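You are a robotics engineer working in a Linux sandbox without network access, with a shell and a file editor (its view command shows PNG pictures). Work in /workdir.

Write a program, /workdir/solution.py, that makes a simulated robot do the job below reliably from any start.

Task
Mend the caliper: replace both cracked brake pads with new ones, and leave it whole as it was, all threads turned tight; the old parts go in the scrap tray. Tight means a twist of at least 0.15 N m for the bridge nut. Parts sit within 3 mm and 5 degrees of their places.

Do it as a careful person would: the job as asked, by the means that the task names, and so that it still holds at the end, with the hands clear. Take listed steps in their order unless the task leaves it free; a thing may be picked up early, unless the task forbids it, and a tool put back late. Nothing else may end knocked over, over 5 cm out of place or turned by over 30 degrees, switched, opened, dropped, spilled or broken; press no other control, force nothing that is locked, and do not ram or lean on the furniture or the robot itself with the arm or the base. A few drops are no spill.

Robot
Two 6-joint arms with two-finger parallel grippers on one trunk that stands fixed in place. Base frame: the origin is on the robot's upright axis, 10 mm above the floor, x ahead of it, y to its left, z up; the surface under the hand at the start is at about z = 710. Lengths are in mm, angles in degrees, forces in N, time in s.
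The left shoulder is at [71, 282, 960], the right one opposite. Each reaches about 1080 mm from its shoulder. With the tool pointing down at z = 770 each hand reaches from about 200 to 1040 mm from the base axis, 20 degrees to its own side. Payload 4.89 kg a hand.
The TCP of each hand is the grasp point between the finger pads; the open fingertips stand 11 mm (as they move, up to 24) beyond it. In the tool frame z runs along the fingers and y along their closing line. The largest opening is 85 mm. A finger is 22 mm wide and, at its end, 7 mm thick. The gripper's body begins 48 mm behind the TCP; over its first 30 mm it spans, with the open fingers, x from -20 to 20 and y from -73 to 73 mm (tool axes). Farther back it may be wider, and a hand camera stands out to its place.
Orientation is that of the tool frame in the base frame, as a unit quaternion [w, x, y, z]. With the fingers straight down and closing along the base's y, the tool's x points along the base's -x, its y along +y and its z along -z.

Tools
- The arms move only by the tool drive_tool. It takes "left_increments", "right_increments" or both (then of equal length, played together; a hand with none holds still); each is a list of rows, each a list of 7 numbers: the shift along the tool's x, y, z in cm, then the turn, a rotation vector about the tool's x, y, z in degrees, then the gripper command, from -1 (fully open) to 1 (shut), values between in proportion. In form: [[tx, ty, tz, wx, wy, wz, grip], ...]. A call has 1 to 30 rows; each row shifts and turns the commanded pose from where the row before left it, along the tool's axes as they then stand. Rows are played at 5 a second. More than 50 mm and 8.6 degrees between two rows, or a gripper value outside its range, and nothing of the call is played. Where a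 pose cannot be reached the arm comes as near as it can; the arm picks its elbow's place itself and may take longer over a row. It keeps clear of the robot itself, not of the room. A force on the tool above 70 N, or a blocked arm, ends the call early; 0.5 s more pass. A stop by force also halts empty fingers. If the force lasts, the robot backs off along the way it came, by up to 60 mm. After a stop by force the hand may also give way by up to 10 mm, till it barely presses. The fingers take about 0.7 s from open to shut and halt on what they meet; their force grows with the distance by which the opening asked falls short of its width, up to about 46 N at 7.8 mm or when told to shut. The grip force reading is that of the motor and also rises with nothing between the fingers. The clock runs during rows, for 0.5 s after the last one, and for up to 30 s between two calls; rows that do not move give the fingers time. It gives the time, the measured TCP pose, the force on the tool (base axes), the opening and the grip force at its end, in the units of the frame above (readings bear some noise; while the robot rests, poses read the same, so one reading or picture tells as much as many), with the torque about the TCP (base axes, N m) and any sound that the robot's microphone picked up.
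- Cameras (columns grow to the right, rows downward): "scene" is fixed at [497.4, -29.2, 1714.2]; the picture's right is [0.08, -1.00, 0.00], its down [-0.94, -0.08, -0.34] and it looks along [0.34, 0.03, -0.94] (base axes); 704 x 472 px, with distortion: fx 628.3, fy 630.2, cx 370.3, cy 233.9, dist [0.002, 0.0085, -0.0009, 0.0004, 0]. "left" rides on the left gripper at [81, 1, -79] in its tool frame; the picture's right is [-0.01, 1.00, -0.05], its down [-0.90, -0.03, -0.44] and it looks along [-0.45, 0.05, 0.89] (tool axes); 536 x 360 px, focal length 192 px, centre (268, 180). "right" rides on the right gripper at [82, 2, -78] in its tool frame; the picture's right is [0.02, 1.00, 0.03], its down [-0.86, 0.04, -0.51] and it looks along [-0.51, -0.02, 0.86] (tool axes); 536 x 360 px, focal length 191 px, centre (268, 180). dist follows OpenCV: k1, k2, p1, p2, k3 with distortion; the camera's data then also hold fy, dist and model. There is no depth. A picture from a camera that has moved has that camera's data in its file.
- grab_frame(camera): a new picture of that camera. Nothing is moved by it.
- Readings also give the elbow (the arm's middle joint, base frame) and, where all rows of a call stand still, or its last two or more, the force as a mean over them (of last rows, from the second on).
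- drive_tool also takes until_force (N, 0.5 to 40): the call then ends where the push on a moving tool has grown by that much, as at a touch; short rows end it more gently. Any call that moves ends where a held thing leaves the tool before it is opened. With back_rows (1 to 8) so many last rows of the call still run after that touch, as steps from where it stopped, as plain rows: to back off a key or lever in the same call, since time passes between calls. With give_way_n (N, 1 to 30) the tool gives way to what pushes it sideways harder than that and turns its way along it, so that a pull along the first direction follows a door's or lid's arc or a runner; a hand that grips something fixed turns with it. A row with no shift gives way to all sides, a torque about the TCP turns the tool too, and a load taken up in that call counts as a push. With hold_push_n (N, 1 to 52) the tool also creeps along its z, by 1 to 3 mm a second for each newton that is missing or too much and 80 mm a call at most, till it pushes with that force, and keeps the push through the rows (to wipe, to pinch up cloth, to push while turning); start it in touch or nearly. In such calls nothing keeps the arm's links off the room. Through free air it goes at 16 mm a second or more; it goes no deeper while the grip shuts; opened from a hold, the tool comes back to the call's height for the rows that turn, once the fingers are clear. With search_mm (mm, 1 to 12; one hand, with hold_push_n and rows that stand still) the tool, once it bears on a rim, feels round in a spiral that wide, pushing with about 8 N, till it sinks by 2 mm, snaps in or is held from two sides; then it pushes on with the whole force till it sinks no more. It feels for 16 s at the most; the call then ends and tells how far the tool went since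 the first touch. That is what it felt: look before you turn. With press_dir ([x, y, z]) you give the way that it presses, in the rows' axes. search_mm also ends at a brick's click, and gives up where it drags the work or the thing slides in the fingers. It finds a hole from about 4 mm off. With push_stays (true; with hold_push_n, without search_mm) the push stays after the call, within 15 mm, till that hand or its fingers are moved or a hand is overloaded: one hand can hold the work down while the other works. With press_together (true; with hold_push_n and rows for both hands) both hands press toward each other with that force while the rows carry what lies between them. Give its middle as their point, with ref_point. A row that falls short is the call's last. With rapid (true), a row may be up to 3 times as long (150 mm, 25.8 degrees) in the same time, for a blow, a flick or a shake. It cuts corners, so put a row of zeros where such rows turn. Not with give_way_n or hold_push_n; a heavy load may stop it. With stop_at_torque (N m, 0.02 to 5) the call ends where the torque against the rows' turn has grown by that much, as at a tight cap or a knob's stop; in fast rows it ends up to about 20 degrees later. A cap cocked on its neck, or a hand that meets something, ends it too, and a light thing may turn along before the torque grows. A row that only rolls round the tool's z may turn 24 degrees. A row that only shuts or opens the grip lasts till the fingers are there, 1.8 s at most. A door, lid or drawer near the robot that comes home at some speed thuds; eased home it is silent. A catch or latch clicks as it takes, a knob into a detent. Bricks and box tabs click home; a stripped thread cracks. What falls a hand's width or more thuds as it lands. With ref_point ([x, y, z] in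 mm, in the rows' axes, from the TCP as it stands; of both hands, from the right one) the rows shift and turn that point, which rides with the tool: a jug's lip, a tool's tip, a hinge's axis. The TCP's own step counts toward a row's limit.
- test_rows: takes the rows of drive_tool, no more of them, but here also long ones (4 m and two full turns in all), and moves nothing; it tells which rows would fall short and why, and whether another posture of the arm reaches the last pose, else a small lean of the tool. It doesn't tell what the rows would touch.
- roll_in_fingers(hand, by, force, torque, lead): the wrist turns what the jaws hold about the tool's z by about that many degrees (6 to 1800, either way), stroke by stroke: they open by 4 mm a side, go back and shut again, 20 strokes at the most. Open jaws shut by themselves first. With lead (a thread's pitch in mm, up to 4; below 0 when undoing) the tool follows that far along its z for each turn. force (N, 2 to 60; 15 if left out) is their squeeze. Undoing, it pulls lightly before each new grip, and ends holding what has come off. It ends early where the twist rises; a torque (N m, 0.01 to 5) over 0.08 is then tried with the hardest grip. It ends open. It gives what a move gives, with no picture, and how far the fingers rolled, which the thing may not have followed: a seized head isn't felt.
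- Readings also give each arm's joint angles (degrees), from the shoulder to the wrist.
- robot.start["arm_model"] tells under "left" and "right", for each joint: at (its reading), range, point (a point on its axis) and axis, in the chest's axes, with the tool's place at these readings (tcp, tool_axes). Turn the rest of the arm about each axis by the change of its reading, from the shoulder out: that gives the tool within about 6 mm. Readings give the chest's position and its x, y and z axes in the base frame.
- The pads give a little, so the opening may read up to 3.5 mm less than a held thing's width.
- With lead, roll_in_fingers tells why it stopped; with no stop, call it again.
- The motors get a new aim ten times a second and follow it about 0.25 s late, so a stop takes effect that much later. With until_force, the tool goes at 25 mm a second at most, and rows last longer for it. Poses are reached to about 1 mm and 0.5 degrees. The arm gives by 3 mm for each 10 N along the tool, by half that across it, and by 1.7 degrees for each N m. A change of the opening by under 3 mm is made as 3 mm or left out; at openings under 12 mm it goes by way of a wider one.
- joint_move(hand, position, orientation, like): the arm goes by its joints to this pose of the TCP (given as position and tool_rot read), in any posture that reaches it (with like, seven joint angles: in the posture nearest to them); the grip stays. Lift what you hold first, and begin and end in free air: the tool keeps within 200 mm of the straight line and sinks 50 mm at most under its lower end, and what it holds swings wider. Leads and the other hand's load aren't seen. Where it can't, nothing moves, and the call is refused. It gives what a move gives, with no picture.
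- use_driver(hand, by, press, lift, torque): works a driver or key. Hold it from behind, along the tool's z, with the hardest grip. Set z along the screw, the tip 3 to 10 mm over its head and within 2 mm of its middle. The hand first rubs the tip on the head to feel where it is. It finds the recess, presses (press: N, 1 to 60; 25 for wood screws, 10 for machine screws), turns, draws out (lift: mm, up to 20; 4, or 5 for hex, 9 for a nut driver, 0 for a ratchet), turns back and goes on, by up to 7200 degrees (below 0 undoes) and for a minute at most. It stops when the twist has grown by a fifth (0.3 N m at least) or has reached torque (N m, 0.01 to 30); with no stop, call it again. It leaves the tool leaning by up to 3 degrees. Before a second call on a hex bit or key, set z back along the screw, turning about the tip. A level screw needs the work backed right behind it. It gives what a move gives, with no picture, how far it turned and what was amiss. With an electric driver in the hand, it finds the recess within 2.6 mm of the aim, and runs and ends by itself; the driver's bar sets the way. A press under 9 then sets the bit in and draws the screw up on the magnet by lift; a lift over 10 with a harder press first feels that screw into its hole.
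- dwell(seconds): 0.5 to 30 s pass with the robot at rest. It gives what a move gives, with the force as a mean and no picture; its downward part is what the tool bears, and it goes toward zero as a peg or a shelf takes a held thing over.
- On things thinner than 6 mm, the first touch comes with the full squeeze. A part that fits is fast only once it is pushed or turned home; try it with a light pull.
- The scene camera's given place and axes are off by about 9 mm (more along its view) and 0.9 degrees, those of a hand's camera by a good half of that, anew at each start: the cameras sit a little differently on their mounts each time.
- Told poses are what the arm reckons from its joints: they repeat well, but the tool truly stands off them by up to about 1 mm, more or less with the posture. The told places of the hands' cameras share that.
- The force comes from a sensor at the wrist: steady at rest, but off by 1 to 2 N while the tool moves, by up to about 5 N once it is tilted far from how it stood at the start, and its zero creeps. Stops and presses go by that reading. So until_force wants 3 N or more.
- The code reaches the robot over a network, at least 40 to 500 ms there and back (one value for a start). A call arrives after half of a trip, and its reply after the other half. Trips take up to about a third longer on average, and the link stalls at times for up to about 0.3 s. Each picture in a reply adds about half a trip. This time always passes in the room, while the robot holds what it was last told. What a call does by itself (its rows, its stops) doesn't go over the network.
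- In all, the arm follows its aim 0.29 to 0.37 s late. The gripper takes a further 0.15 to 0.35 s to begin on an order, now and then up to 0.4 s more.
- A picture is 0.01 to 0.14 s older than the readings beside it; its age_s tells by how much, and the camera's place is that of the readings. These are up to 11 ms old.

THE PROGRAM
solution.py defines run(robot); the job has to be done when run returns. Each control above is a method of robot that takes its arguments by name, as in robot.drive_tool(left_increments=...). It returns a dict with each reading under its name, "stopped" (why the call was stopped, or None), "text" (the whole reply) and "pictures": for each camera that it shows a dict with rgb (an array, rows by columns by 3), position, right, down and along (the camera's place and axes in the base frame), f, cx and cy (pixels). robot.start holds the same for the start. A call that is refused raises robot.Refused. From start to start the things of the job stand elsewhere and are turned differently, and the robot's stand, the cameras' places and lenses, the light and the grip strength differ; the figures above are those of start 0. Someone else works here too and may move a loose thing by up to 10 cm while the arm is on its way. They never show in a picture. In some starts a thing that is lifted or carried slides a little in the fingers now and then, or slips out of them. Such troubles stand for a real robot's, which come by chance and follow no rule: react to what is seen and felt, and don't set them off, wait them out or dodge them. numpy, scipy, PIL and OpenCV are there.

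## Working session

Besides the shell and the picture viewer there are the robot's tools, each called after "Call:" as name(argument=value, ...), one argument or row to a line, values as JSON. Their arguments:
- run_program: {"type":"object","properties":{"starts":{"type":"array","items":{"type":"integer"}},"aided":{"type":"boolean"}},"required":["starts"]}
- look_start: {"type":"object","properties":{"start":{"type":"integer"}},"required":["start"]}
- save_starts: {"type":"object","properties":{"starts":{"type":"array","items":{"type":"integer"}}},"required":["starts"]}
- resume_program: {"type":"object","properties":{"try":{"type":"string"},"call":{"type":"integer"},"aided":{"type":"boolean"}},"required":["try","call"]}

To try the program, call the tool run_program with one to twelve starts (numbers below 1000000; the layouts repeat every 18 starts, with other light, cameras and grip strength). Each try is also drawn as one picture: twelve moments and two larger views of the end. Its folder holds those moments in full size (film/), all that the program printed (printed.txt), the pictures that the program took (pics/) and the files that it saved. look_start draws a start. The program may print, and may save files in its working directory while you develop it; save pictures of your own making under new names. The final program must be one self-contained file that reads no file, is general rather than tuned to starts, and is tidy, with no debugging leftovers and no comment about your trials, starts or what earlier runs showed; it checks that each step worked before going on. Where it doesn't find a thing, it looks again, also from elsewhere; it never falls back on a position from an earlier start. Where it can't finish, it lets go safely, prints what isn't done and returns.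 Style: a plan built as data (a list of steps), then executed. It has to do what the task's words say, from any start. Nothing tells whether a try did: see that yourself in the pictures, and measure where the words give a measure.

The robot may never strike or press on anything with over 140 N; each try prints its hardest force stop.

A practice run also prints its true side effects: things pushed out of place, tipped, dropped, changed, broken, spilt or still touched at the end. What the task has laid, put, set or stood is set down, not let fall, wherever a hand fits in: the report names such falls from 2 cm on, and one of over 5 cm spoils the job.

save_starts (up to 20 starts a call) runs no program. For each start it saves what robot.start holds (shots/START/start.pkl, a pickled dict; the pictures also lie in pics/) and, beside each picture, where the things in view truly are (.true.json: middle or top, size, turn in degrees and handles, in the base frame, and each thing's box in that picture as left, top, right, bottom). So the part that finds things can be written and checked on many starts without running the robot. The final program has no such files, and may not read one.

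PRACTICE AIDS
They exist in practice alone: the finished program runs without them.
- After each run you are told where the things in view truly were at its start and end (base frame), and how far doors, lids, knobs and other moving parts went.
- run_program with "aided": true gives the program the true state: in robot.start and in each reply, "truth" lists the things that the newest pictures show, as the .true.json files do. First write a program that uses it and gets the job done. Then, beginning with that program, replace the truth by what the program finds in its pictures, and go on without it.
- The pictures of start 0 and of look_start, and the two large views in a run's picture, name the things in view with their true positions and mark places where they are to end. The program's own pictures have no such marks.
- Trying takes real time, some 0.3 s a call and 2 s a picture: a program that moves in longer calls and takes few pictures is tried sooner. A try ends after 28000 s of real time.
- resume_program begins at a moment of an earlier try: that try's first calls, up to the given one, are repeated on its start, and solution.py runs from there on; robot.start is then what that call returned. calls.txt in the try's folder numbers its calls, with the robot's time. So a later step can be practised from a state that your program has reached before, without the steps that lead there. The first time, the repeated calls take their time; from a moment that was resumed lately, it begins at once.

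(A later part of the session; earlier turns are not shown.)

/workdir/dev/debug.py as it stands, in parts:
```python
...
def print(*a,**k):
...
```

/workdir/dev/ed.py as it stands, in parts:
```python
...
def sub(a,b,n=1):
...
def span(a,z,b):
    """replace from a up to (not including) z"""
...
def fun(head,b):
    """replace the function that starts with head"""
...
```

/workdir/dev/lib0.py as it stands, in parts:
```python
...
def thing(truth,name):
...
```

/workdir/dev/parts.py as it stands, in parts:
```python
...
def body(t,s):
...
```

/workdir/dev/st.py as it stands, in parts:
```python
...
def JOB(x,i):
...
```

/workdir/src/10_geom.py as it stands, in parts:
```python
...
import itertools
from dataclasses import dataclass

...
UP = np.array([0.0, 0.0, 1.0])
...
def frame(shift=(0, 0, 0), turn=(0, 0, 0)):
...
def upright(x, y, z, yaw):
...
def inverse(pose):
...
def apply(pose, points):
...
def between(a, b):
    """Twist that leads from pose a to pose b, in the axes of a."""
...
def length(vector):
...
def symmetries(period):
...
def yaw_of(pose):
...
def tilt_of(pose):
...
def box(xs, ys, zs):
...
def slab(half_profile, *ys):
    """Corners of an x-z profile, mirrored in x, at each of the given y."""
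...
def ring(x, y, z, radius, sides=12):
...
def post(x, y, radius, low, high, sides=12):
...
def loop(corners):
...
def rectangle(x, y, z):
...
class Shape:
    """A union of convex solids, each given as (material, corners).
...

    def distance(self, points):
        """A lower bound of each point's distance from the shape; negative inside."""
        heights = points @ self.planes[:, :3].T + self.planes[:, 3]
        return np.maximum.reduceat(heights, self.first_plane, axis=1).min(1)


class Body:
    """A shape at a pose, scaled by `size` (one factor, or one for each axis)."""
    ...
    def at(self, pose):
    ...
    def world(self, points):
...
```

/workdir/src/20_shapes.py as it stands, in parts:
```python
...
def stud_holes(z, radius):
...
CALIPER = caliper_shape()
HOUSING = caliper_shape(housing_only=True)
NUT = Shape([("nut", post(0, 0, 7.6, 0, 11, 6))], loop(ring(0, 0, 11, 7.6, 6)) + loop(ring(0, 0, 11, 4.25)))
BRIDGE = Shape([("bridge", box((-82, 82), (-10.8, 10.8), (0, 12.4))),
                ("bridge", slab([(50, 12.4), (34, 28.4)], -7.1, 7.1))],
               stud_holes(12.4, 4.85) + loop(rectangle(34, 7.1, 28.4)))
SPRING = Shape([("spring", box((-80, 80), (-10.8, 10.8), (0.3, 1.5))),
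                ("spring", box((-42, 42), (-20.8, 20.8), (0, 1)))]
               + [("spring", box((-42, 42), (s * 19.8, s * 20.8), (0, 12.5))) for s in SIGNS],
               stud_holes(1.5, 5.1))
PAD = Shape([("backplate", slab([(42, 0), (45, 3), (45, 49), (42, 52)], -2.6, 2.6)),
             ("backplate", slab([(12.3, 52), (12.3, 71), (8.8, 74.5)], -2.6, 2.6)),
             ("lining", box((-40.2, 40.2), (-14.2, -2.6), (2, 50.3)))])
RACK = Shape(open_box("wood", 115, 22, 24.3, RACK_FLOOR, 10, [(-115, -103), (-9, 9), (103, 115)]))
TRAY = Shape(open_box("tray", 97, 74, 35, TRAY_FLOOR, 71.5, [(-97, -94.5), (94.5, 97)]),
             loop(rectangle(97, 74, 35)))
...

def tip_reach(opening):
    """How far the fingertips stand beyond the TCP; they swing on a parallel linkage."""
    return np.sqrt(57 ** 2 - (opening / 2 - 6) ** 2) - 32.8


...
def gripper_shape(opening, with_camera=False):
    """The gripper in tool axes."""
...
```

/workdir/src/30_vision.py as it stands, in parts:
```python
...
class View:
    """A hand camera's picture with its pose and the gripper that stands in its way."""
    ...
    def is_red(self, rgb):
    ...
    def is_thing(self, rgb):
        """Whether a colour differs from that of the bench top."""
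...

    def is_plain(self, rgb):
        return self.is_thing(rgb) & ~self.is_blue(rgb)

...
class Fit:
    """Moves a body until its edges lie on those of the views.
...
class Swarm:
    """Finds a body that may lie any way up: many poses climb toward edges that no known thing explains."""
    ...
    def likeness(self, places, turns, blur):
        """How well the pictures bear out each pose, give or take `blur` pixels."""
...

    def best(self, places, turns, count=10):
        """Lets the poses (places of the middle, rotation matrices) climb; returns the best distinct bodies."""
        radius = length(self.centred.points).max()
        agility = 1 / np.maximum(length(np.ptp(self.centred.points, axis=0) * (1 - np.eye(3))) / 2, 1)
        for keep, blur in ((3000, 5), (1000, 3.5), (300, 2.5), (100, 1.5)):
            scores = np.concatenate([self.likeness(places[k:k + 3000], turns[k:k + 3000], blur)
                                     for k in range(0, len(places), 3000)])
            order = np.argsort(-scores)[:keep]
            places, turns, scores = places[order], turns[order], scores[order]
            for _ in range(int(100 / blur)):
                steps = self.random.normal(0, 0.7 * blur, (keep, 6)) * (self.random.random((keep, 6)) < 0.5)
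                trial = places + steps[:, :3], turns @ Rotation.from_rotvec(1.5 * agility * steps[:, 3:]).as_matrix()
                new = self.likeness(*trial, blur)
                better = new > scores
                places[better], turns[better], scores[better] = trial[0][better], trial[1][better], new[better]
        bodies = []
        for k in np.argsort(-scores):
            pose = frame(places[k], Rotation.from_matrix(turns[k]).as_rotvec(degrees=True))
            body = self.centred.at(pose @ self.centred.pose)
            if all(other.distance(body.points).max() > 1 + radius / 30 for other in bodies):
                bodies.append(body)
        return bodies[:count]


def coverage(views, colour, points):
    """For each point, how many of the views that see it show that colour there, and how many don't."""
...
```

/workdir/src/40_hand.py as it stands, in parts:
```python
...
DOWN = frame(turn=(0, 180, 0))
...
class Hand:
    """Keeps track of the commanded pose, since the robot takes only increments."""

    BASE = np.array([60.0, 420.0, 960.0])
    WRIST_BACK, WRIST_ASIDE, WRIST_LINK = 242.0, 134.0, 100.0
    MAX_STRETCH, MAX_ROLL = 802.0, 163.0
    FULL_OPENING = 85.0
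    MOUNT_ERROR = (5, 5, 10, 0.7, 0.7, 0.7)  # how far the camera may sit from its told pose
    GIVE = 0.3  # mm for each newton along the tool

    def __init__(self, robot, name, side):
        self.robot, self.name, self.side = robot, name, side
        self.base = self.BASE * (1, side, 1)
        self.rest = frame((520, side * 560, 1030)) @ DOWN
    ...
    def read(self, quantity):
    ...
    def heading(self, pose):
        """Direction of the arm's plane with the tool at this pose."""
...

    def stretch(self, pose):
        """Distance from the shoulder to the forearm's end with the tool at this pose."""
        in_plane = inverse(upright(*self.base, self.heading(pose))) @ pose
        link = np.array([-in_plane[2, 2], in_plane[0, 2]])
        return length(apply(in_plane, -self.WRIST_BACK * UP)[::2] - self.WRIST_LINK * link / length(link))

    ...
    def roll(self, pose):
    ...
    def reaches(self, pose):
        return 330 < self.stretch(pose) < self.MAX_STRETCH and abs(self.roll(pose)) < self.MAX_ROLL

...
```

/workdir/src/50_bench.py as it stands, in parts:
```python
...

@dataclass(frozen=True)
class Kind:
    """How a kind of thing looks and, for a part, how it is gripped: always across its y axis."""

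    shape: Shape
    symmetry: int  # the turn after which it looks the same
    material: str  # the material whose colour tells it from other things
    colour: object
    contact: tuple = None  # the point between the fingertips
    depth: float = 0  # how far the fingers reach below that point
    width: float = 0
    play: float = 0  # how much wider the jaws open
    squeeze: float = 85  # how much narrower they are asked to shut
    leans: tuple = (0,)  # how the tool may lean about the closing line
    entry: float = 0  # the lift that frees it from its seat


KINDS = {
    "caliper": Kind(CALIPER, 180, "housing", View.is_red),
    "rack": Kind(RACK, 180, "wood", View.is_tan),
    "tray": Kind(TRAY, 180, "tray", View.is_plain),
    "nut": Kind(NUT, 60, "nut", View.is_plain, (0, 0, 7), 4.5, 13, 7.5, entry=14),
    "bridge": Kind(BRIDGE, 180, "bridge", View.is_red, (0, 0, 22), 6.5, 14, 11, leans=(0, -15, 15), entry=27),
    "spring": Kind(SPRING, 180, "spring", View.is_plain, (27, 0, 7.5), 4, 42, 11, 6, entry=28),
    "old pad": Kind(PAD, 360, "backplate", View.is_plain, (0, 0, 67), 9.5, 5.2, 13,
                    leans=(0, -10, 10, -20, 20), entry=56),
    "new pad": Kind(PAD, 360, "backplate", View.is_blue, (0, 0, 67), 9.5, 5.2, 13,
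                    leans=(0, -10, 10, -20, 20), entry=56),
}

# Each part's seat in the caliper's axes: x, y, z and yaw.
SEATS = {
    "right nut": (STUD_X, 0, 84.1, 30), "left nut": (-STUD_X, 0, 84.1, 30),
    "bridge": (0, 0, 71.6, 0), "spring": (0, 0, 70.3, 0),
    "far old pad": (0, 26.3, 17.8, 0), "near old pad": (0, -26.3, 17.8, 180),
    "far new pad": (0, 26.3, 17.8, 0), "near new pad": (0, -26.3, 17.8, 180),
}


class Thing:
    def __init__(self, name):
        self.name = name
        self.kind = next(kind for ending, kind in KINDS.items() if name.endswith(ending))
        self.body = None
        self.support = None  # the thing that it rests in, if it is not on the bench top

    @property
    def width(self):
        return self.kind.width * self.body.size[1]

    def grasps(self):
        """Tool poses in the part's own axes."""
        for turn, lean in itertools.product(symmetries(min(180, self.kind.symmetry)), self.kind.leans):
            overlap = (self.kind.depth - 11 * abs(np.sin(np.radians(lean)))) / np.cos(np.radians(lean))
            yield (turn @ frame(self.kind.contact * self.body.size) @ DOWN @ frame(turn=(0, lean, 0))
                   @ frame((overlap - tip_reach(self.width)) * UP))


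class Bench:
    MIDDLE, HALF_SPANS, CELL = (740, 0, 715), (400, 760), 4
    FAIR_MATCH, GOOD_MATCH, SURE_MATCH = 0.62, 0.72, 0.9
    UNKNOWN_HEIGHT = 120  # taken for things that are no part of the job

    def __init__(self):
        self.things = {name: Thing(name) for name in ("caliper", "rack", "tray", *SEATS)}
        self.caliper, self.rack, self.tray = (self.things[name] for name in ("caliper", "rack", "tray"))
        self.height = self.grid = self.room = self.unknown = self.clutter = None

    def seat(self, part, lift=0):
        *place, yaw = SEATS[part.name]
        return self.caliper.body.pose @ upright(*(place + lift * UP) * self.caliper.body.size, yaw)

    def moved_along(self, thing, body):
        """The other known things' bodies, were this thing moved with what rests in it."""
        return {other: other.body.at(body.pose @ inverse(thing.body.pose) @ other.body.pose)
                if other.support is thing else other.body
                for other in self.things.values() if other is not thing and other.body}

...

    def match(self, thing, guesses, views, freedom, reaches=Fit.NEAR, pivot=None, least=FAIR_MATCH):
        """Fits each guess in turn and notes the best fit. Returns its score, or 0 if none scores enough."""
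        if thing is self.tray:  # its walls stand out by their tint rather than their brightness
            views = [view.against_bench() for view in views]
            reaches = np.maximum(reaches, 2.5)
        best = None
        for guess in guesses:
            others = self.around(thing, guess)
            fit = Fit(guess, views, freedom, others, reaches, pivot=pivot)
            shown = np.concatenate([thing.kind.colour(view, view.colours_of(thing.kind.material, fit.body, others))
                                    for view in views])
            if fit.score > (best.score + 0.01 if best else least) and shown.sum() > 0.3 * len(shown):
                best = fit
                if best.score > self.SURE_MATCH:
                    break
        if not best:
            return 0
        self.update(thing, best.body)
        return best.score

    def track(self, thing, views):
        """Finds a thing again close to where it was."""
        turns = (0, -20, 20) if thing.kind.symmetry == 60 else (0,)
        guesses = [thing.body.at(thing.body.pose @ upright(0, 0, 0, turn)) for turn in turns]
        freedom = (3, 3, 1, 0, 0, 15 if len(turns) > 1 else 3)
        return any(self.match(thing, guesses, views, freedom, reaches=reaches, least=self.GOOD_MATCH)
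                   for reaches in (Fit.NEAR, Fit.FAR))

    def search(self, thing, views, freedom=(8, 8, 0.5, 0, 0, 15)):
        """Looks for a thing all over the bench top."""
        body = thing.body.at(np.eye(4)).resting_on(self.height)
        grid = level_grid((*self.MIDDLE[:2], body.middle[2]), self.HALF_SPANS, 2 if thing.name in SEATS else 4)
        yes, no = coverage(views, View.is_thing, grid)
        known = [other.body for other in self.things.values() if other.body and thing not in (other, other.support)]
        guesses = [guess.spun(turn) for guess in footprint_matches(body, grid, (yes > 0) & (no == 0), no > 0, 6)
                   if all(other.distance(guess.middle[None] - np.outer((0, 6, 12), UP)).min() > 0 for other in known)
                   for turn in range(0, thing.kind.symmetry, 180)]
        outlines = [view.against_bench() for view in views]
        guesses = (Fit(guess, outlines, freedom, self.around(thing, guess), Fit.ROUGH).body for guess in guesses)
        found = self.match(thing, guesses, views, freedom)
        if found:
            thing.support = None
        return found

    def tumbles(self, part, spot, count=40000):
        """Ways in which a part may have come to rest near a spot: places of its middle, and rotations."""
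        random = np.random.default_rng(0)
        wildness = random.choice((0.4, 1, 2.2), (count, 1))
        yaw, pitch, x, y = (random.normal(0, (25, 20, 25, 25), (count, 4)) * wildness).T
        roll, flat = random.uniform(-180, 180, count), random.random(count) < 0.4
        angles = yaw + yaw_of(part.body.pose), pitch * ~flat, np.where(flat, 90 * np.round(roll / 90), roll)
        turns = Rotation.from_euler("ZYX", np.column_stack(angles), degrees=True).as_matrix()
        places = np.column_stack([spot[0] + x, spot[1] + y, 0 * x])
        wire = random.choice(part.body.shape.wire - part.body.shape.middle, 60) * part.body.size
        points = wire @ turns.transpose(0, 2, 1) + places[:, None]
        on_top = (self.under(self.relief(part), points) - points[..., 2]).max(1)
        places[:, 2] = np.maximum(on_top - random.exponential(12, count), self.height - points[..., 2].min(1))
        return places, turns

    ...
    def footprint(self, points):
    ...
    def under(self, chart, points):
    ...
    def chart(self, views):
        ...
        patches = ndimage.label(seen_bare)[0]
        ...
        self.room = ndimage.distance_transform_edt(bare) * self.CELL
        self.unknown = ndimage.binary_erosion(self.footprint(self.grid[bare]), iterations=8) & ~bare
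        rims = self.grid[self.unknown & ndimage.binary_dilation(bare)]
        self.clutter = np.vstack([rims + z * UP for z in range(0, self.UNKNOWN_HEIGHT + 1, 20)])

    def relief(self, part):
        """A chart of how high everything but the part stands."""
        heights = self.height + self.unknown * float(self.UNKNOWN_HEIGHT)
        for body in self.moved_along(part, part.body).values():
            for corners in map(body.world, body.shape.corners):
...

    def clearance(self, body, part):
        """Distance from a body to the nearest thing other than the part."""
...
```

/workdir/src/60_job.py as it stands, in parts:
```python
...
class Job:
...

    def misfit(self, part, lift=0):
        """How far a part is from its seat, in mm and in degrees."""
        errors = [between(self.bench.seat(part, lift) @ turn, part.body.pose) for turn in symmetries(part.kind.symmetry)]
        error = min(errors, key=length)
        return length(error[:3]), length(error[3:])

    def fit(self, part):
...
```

View /workdir/dev/a.png

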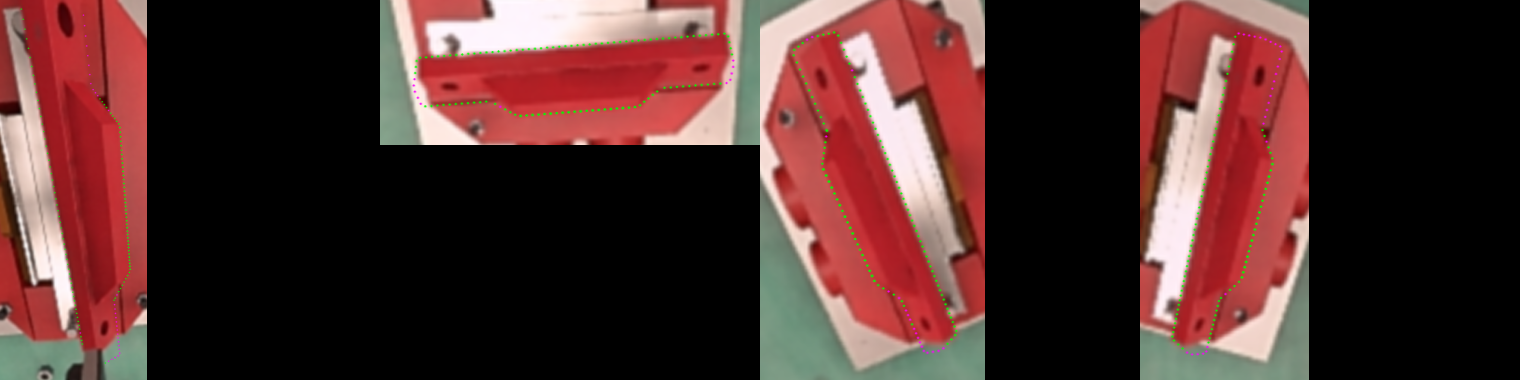

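```bash
cd /workdir && cat > /tmp/e3.py <<'EOF'
exec(open('/workdir/dev/ed.py').read())
# shapes
span('NUT = Shape(','SPRING = Shape(','''NUT = Shape([("nut", post(0, 0, 7.6, 0, 11, 6))],
            [edge for z in (0, 11) for edge in loop(ring(0, 0, z, 7.6, 6)) + loop(ring(0, 0, z, 4.25))])
BRIDGE = Shape([("bridge", box((-82, 82), (-10.8, 10.8), (0, 12.4))),
                ("bridge", slab([(50, 12.4), (34, 28.4)], -7.1, 7.1))],
               stud_holes(0, 4.85) + stud_holes(12.4, 4.85) + loop(rectangle(34, 7.1, 28.4)))
''')
sub('               stud_holes(1.5, 5.1))','               stud_holes(0.3, 5.1) + stud_holes(1.5, 5.1))')
sub('''

def tip_reach(''','''
WRIST = Shape([("arm", [(x, y, z) for x, z, y in post(0, 0, 55, -55, 55) + post(-100, 0, 55, -55, 55)]),
               ("arm", [(x, y, z) for x, z, y in post(-100, 0, 55, 55, 190)])])


def tip_reach(''')
fun('def best(self, places, turns','''
    def best(self, places, turns, count=12):
        """Lets the poses (places of the middle, rotation matrices) climb; returns the best distinct bodies."""
        agility = 3 / length(np.ptp(self.centred.points, axis=0) * (1 - np.eye(3)))
        scores = np.concatenate([self.likeness(places[k:k + 3000], turns[k:k + 3000], 5)
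                                 for k in range(0, len(places), 3000)])
        for keep, blur in ((3000, 5), (1000, 3.5), (300, 2.5), (100, 1.5), (count, 1)):
            order = np.argsort(-scores)
            niches = np.column_stack([places / 10, turns[:, 2] * 2]).round()[order]
            kept = order[np.sort(np.unique(niches, axis=0, return_index=True)[1])[:keep]]
            places, turns = places[kept], turns[kept]
            scores = self.likeness(places, turns, blur)
            for _ in range(int(100 / blur)):
                shift, turn = self.random.normal(0, 0.7 * blur, (2, *places.shape)) * self.random.integers(
                    0, 2, (2, *places.shape))
                trial = places + shift, turns @ Rotation.from_rotvec(agility * turn).as_matrix()
                new = self.likeness(*trial, blur)
                better = new > scores
                places[better], turns[better], scores[better] = trial[0][better], trial[1][better], new[better]
        turns = Rotation.from_matrix(turns).as_rotvec(degrees=True)
        return [self.centred.at(frame(places[k], turns[k]) @ self.centred.pose) for k in np.argsort(-scores)]
''')
sub('''    def is_plain(self, rgb):''','''    def is_dull(self, rgb):
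        return self.is_thing(rgb) & ~self.is_red(rgb)

    def is_plain(self, rgb):''')
# hand
fun('def stretch(self, pose):','''
    def wrist(self, pose):
        """The wrist's joints with the tool at this pose; x runs along their link and y across the arm's plane."""
        plane = upright(*apply(pose, -self.WRIST_BACK * UP), self.heading(pose))
        forward, _, upward = pose[:3, 2] @ plane[:3, :3]
        return Body(WRIST, plane @ frame(turn=(0, -np.degrees(np.arctan2(forward, -upward)), 0)), (1, self.side, 1))

    def stretch(self, pose):
        """Distance from the shoulder to the forearm's end with the tool at this pose."""
        return length(self.wrist(pose).world((-self.WRIST_LINK, self.WRIST_ASIDE, 0)) - self.base)

    def bodies(self, pose, opening):
        return Body(gripper_shape(round(opening), True), pose), self.wrist(pose)
''')
# bench
span('''@dataclass(frozen=True)
class Kind:''','''# Each part's seat''','''@dataclass(frozen=True)
class Kind:
    """How a kind of thing looks and, for a part, how it is gripped."""

    shape: Shape
    symmetry: int  # the turn after which it looks the same
    material: str  # the material whose colour tells it from other things
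    colour: object
    handles: tuple = ()  # closing axis, middle and width; the first handle is that of the upright part
    depth: float = 0  # how far the fingers reach below the middle of the first handle
    play: float = 0  # how much wider the jaws open
    squeeze: float = 85  # how much narrower they are asked to shut
    leans: tuple = (0,)  # how the tool may lean about the closing line


@dataclass(frozen=True)
class Grasp:
    tool: np.ndarray  # the tool's pose in the part's axes
    width: float
    opening: float
    cost: float = 0


NUT_HANDLES = (("y", (0, 0, 7), 13), ("x", (0, 0, 5.5), 15), ("z", (0, 0, 5.5), 11))
BRIDGE_HANDLES = (*[("y", (x, 0, 22), 14) for x in (0, -26, 26)], *[("y", (x, 0, 6), 21.6) for x in (0, -35, 35)],
                  *[("z", (x, 0, 14.2), 28.4) for x in (0, -27, 27)])
SPRING_HANDLES = (*[("y", (x, 0, 7.5), 42) for x in (27, -27, 0)],
                  *[("z", (x, y, 6.3), 12.5) for x in (0, -27, 27) for y in (-17, 17)])
PAD_HANDLES = (("y", (0, 0, 67), 5.2), ("x", (0, 0, 64), 24.6), ("x", (0, -11, 32), 80.4),
               *[("z", (x, 0, 26), 52) for x in (-28, 28)],
               *[("y", (x, -5.8, z), 16.8) for x in (-32, 32) for z in (10, 42)])
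PAD_LEANS = (0, -10, 10, -20, 20)

KINDS = {
    "caliper": Kind(CALIPER, 180, "housing", View.is_red),
    "rack": Kind(RACK, 180, "wood", View.is_tan),
    "tray": Kind(TRAY, 180, "tray", View.is_plain),
    "nut": Kind(NUT, 60, "nut", View.is_plain, NUT_HANDLES, depth=4.5, play=7.5),
    "bridge": Kind(BRIDGE, 180, "bridge", View.is_red, BRIDGE_HANDLES, depth=6.5, play=11, leans=(0, -15, 15)),
    "spring": Kind(SPRING, 180, "spring", View.is_plain, SPRING_HANDLES, depth=4, play=11, squeeze=6),
    "old pad": Kind(PAD, 360, "backplate", View.is_plain, PAD_HANDLES, depth=9.5, play=13, leans=PAD_LEANS),
    "new pad": Kind(PAD, 360, "backplate", View.is_blue, PAD_HANDLES, depth=9.5, play=13, leans=PAD_LEANS),
}

''')
span('''    @property
    def width(self):''','''class Bench:''','''    def grasp(self, handle, turn, lean, overlap, aside=0, cost=0):
        """A grasp whose fingertips stand `overlap` beyond the handle's middle and `aside` from it."""
        axis, middle, width = handle
        width *= self.body.size[0]
        closing = {"x": (0, 0, 90), "y": (0, 0, 0), "z": (90, 0, 0)}[axis]
        tool = (turn @ frame(middle * self.body.size, closing) @ DOWN @ frame(turn=(0, lean, 0))
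                @ frame((aside, 0, overlap - tip_reach(width))))
        return Grasp(tool, width, min(width + self.kind.play, Hand.FULL_OPENING), cost)

    def usual_grasps(self):
        """Grasps from the part's upper side, as its seat needs them."""
        kind = self.kind
        for turn, lean in itertools.product(symmetries(min(180, kind.symmetry)), kind.leans):
            overlap = (kind.depth - 11 * abs(np.sin(np.radians(lean)))) / np.cos(np.radians(lean))
            yield self.grasp(kind.handles[0], turn, lean, overlap)

    def spare_grasps(self):
        """Grasps from all sides, for a part that has fallen."""
        own = self.body.at(np.eye(4))
        turns = symmetries(120 if self.kind.symmetry == 60 else 360)
        for handle, turn, lean, overlap, aside in itertools.product(
                self.kind.handles, turns, range(0, 360, 15), (7, 3), (0, -7, 7)):
            cost = 7 - overlap + abs(aside) + abs(handle[1][0]) / 8
            grasp = self.grasp(handle, turn, lean, overlap, aside, cost)
            if (tilt_of(self.body.pose @ grasp.tool @ DOWN) < Hand.MAX_LEAN
                    and Body(gripper_shape(round(grasp.width + 2)), grasp.tool).distance(own.wire).min() > 0):
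                yield from (replace(grasp, tool=grasp.tool @ flip) for flip in symmetries(180))


''')
sub('from dataclasses import dataclass','from dataclasses import dataclass, replace')
sub('MAX_STRETCH, MAX_ROLL = 802.0, 163.0','MAX_STRETCH, MAX_ROLL, MAX_LEAN = 802.0, 163.0, 54.0')
sub('''        return 330 < self.stretch(pose) < self.MAX_STRETCH and abs(self.roll(pose)) < self.MAX_ROLL''',
'''        return (tilt_of(pose @ DOWN) < self.MAX_LEAN and 330 < self.stretch(pose) < self.MAX_STRETCH
                and abs(self.roll(pose)) < self.MAX_ROLL)''')
sub('''    def moved_along(self''','''    def misfit(self, part, lift=0):
        """The twist that leads from a part's seat to where it is."""
        seat = self.seat(part, lift)
        return min((between(seat @ turn, part.body.pose) for turn in symmetries(part.kind.symmetry)), key=length)

    def moved_along(self''')
fun('def track(self, thing, views):','''
    def track(self, thing, views):
        """Finds a thing again close to where it was."""
        turns = (0, -20, 20) if thing.kind.symmetry == 60 else (0,)
        guesses = [thing.body.at(thing.body.pose @ upright(0, 0, 0, turn)) for turn in turns]
        tipped = tilt_of(thing.body.pose) > self.UPRIGHT
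        freedom = (3, 3, 1, tipped, tipped, 15 if len(turns) > 1 else 3)
        return any(self.match(thing, guesses, views, freedom, reaches=reaches, pivot=frame(thing.body.middle),
                              least=self.GOOD_MATCH - 0.1 * tipped) for reaches in (Fit.NEAR, Fit.FAR))
''')
sub('''    def search(self, thing, views, freedom=(8, 8, 0.5, 0, 0, 15)):
        """Looks for a thing all over the bench top."""''','''    def search(self, thing, views, freedom=(8, 8, 0.5, 0, 0, 15), least=FAIR_MATCH):
        """Looks for a thing that stands upright anywhere on the bench top."""''')
sub('found = self.match(thing, guesses, views, freedom)','found = self.match(thing, guesses, views, freedom, least=least)')
sub('''    def tumbles(self''','''    def hunt(self, part, views, spot):
        """Looks for a part that may lie any way up, and on anything, near a spot."""
        colour = View.is_red if part.kind.colour is View.is_red else View.is_dull
        swarm = Swarm(part.body, views, [*self.moved_along(part, part.body).values()], colour)
        guesses = [part.body, *(part.body.at(self.seat(part, lift)) for lift in (0, 7)),
                   *swarm.best(*self.tumbles(part, spot))]
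        turn = 200 / length(np.ptp(part.body.points, axis=0))
        score = self.match(part, guesses, views, (2, 2, 2, 6, turn, turn), enough=1)
        if not (self.search(part, views, least=max(score, self.GOOD_MATCH)) or score):
            return False
        pose = part.body.pose
        if part.kind.shape is NUT and tilt_of(pose) > 90:
            pose = pose @ frame(2 * NUT.middle * part.body.size, (180, 0, 0))
        part.body = part.body.at(pose)
        if tilt_of(pose) < (15 if part.kind.shape is NUT else self.UPRIGHT):
            part.body = part.body.levelled()
        part.support = next((holder for holder in (self.caliper, self.rack, self.tray)
                             if self.under(self.footprint(holder.body.points), part.body.middle)), None)
        return True

    def strays(self, part, views):
        """Spots where something lies on the bench top that was bare, the nearest to the part first."""
        yes, no = coverage(views, View.is_thing, self.grid + 5 * UP)
        free = (self.room > 12) & ~ndimage.binary_dilation(self.relief(part) > self.height + 1, iterations=3)
        patches, count = ndimage.label((yes > 0) & (no == 0) & free)
        least = np.sort(np.ptp(part.body.shape.points, axis=0))[::2].prod() / 3 / self.CELL ** 2
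        spots = [self.grid[patches == k].mean(0) for k in range(1, count + 1) if (patches == k).sum() > least]
        return sorted(spots, key=lambda spot: length(spot - part.body.middle))

    def tumbles(self''')
sub('pivot=None, least=FAIR_MATCH):','pivot=None, least=FAIR_MATCH, enough=SURE_MATCH):')
sub('if best.score > self.SURE_MATCH:','if best.score > enough:')
sub('''    UNKNOWN_HEIGHT = 120  # taken for things that are no part of the job
''','''    UNKNOWN_HEIGHT = 120  # taken for the rim of things that are no part of the job; wide ones are taken as higher
    UPRIGHT = 4  # a tilt that counts as none
''')
sub('''    def distance(self, points):
        return self.shape.distance(self.local''','''    def levelled(self):
        return self.at(upright(*self.middle, yaw_of(self.pose)) @ frame(-self.shape.middle * self.size))

    def distance(self, points):
        return self.shape.distance(self.local''')
span('        self.unknown = ndimage.binary_erosion','    def relief(self','''        unknown = ndimage.binary_erosion(self.footprint(self.grid[bare]), iterations=8) & ~bare
        heights = np.minimum(self.UNKNOWN_HEIGHT + 2 * self.CELL * ndimage.distance_transform_edt(unknown), 300)
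        self.skyline = self.height + ndimage.maximum_filter(unknown * heights, 7)
        rims = self.grid[unknown & ndimage.binary_dilation(bare)]
        tops = (self.grid + heights[..., None] * UP)[::4, ::4][(heights > self.UNKNOWN_HEIGHT + 60)[::4, ::4]]
        self.clutter = np.vstack([tops] + [rims + z * UP for z in range(0, self.UNKNOWN_HEIGHT + 1, 20)])

''')
sub('self.room = self.unknown = self.clutter','self.room = self.skyline = self.clutter')
sub('heights = self.height + self.unknown * float(self.UNKNOWN_HEIGHT)','heights = self.skyline')
sub('''        heights = np.minimum(self.UNKNOWN_HEIGHT + 2 * self.CELL * ndimage.distance_transform_edt(unknown), 300)
''','''        heights = self.UNKNOWN_HEIGHT + np.clip(3 * (self.CELL * ndimage.distance_transform_edt(unknown) - 40), 0, 180)
''')
sub('(heights > self.UNKNOWN_HEIGHT + 60)','(heights > self.UNKNOWN_HEIGHT)')
EOF
python /tmp/e3.py; cat > dev/t2.py <<'EOF'
exec(open('/workdir/dev/st.py').read())
for s in (3,6):
    job=JOB(f'027/{s}',1); b=job.bench
    for n in ('left nut','right nut','bridge','spring','near old pad','far new pad'):
        p=b.things[n]; print(n,[(round(b.clearance(Body(gripper_shape(round(g.opening),True),p.body.pose@g.tool),p),1).item(),round(b.clearance(Body(gripper_shape(round(g.width),True),p.body.pose@g.tool),p),1).item()) for g in p.usual_grasps()][:6]); p.body=None
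    T=frame((700,200,800),(20,10,40))@DOWN
    for h in job.hands:
        ip = inverse(upright(*h.base, h.heading(T))) @ T; link = np.array([-ip[2, 2], ip[0, 2]]); print(h.stretch(T),length(apply(ip, -h.WRIST_BACK * UP)[::2] - h.WRIST_LINK * link / length(link)))
EOF
python dev/t2.py
```

```text
left nut [(2.3, 1.6), (2.3, 2.0), (2.3, 1.6), (2.3, 1.6), (2.3, 2.0), (2.3, 1.6)]
right nut [(2.3, 1.6), (2.3, 2.0), (2.3, 1.6), (2.3, 1.6), (2.3, 2.0), (2.3, 1.6)]
bridge [(1.4, 4.2), (1.5, 4.2), (1.5, 4.2), (1.4, 4.2), (1.5, 4.2), (1.5, 4.2)]
spring [(2.2, 1.1), (2.2, 1.1)]
near old pad [(3.7, 1.8), (3.6, 1.7), (3.6, 1.7), (3.5, 1.6), (3.5, 1.6), (3.7, 1.8)]
far new pad [(25.5, 25.5), (20.5, 20.5), (30.6, 30.7), (13.3, 13.3), (28.3, 28.3), (34.9, 35.0)]
660.6304235190289 660.6304235190289
794.2102049052276 794.2102049052273
left nut [(2.4, 1.8), (2.4, 2.0), (2.4, 1.8), (2.4, 1.8), (2.4, 2.0), (2.4, 1.8)]
right nut [(2.4, 1.8), (2.4, 2.0), (2.4, 1.8), (2.4, 1.8), (2.4, 2.0), (2.4, 1.8)]
bridge [(1.7, 4.4), (1.8, 4.4), (1.8, 4.4), (1.7, 4.4), (1.8, 4.4), (1.8, 4.4)]
spring [(2.4, 1.0), (2.4, 1.0)]
near old pad [(3.8, 1.9), (3.7, 1.9), (3.7, 1.9), (3.6, 1.8), (3.6, 1.8), (3.8, 1.9)]
far new pad [(35.9, 36.0), (31.6, 31.6), (31.6, 31.6), (29.1, 29.1), (29.2, 29.2), (35.9, 36.0)]
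660.6304235190289 660.6304235190289
794.2102049052276 794.2102049052273
```

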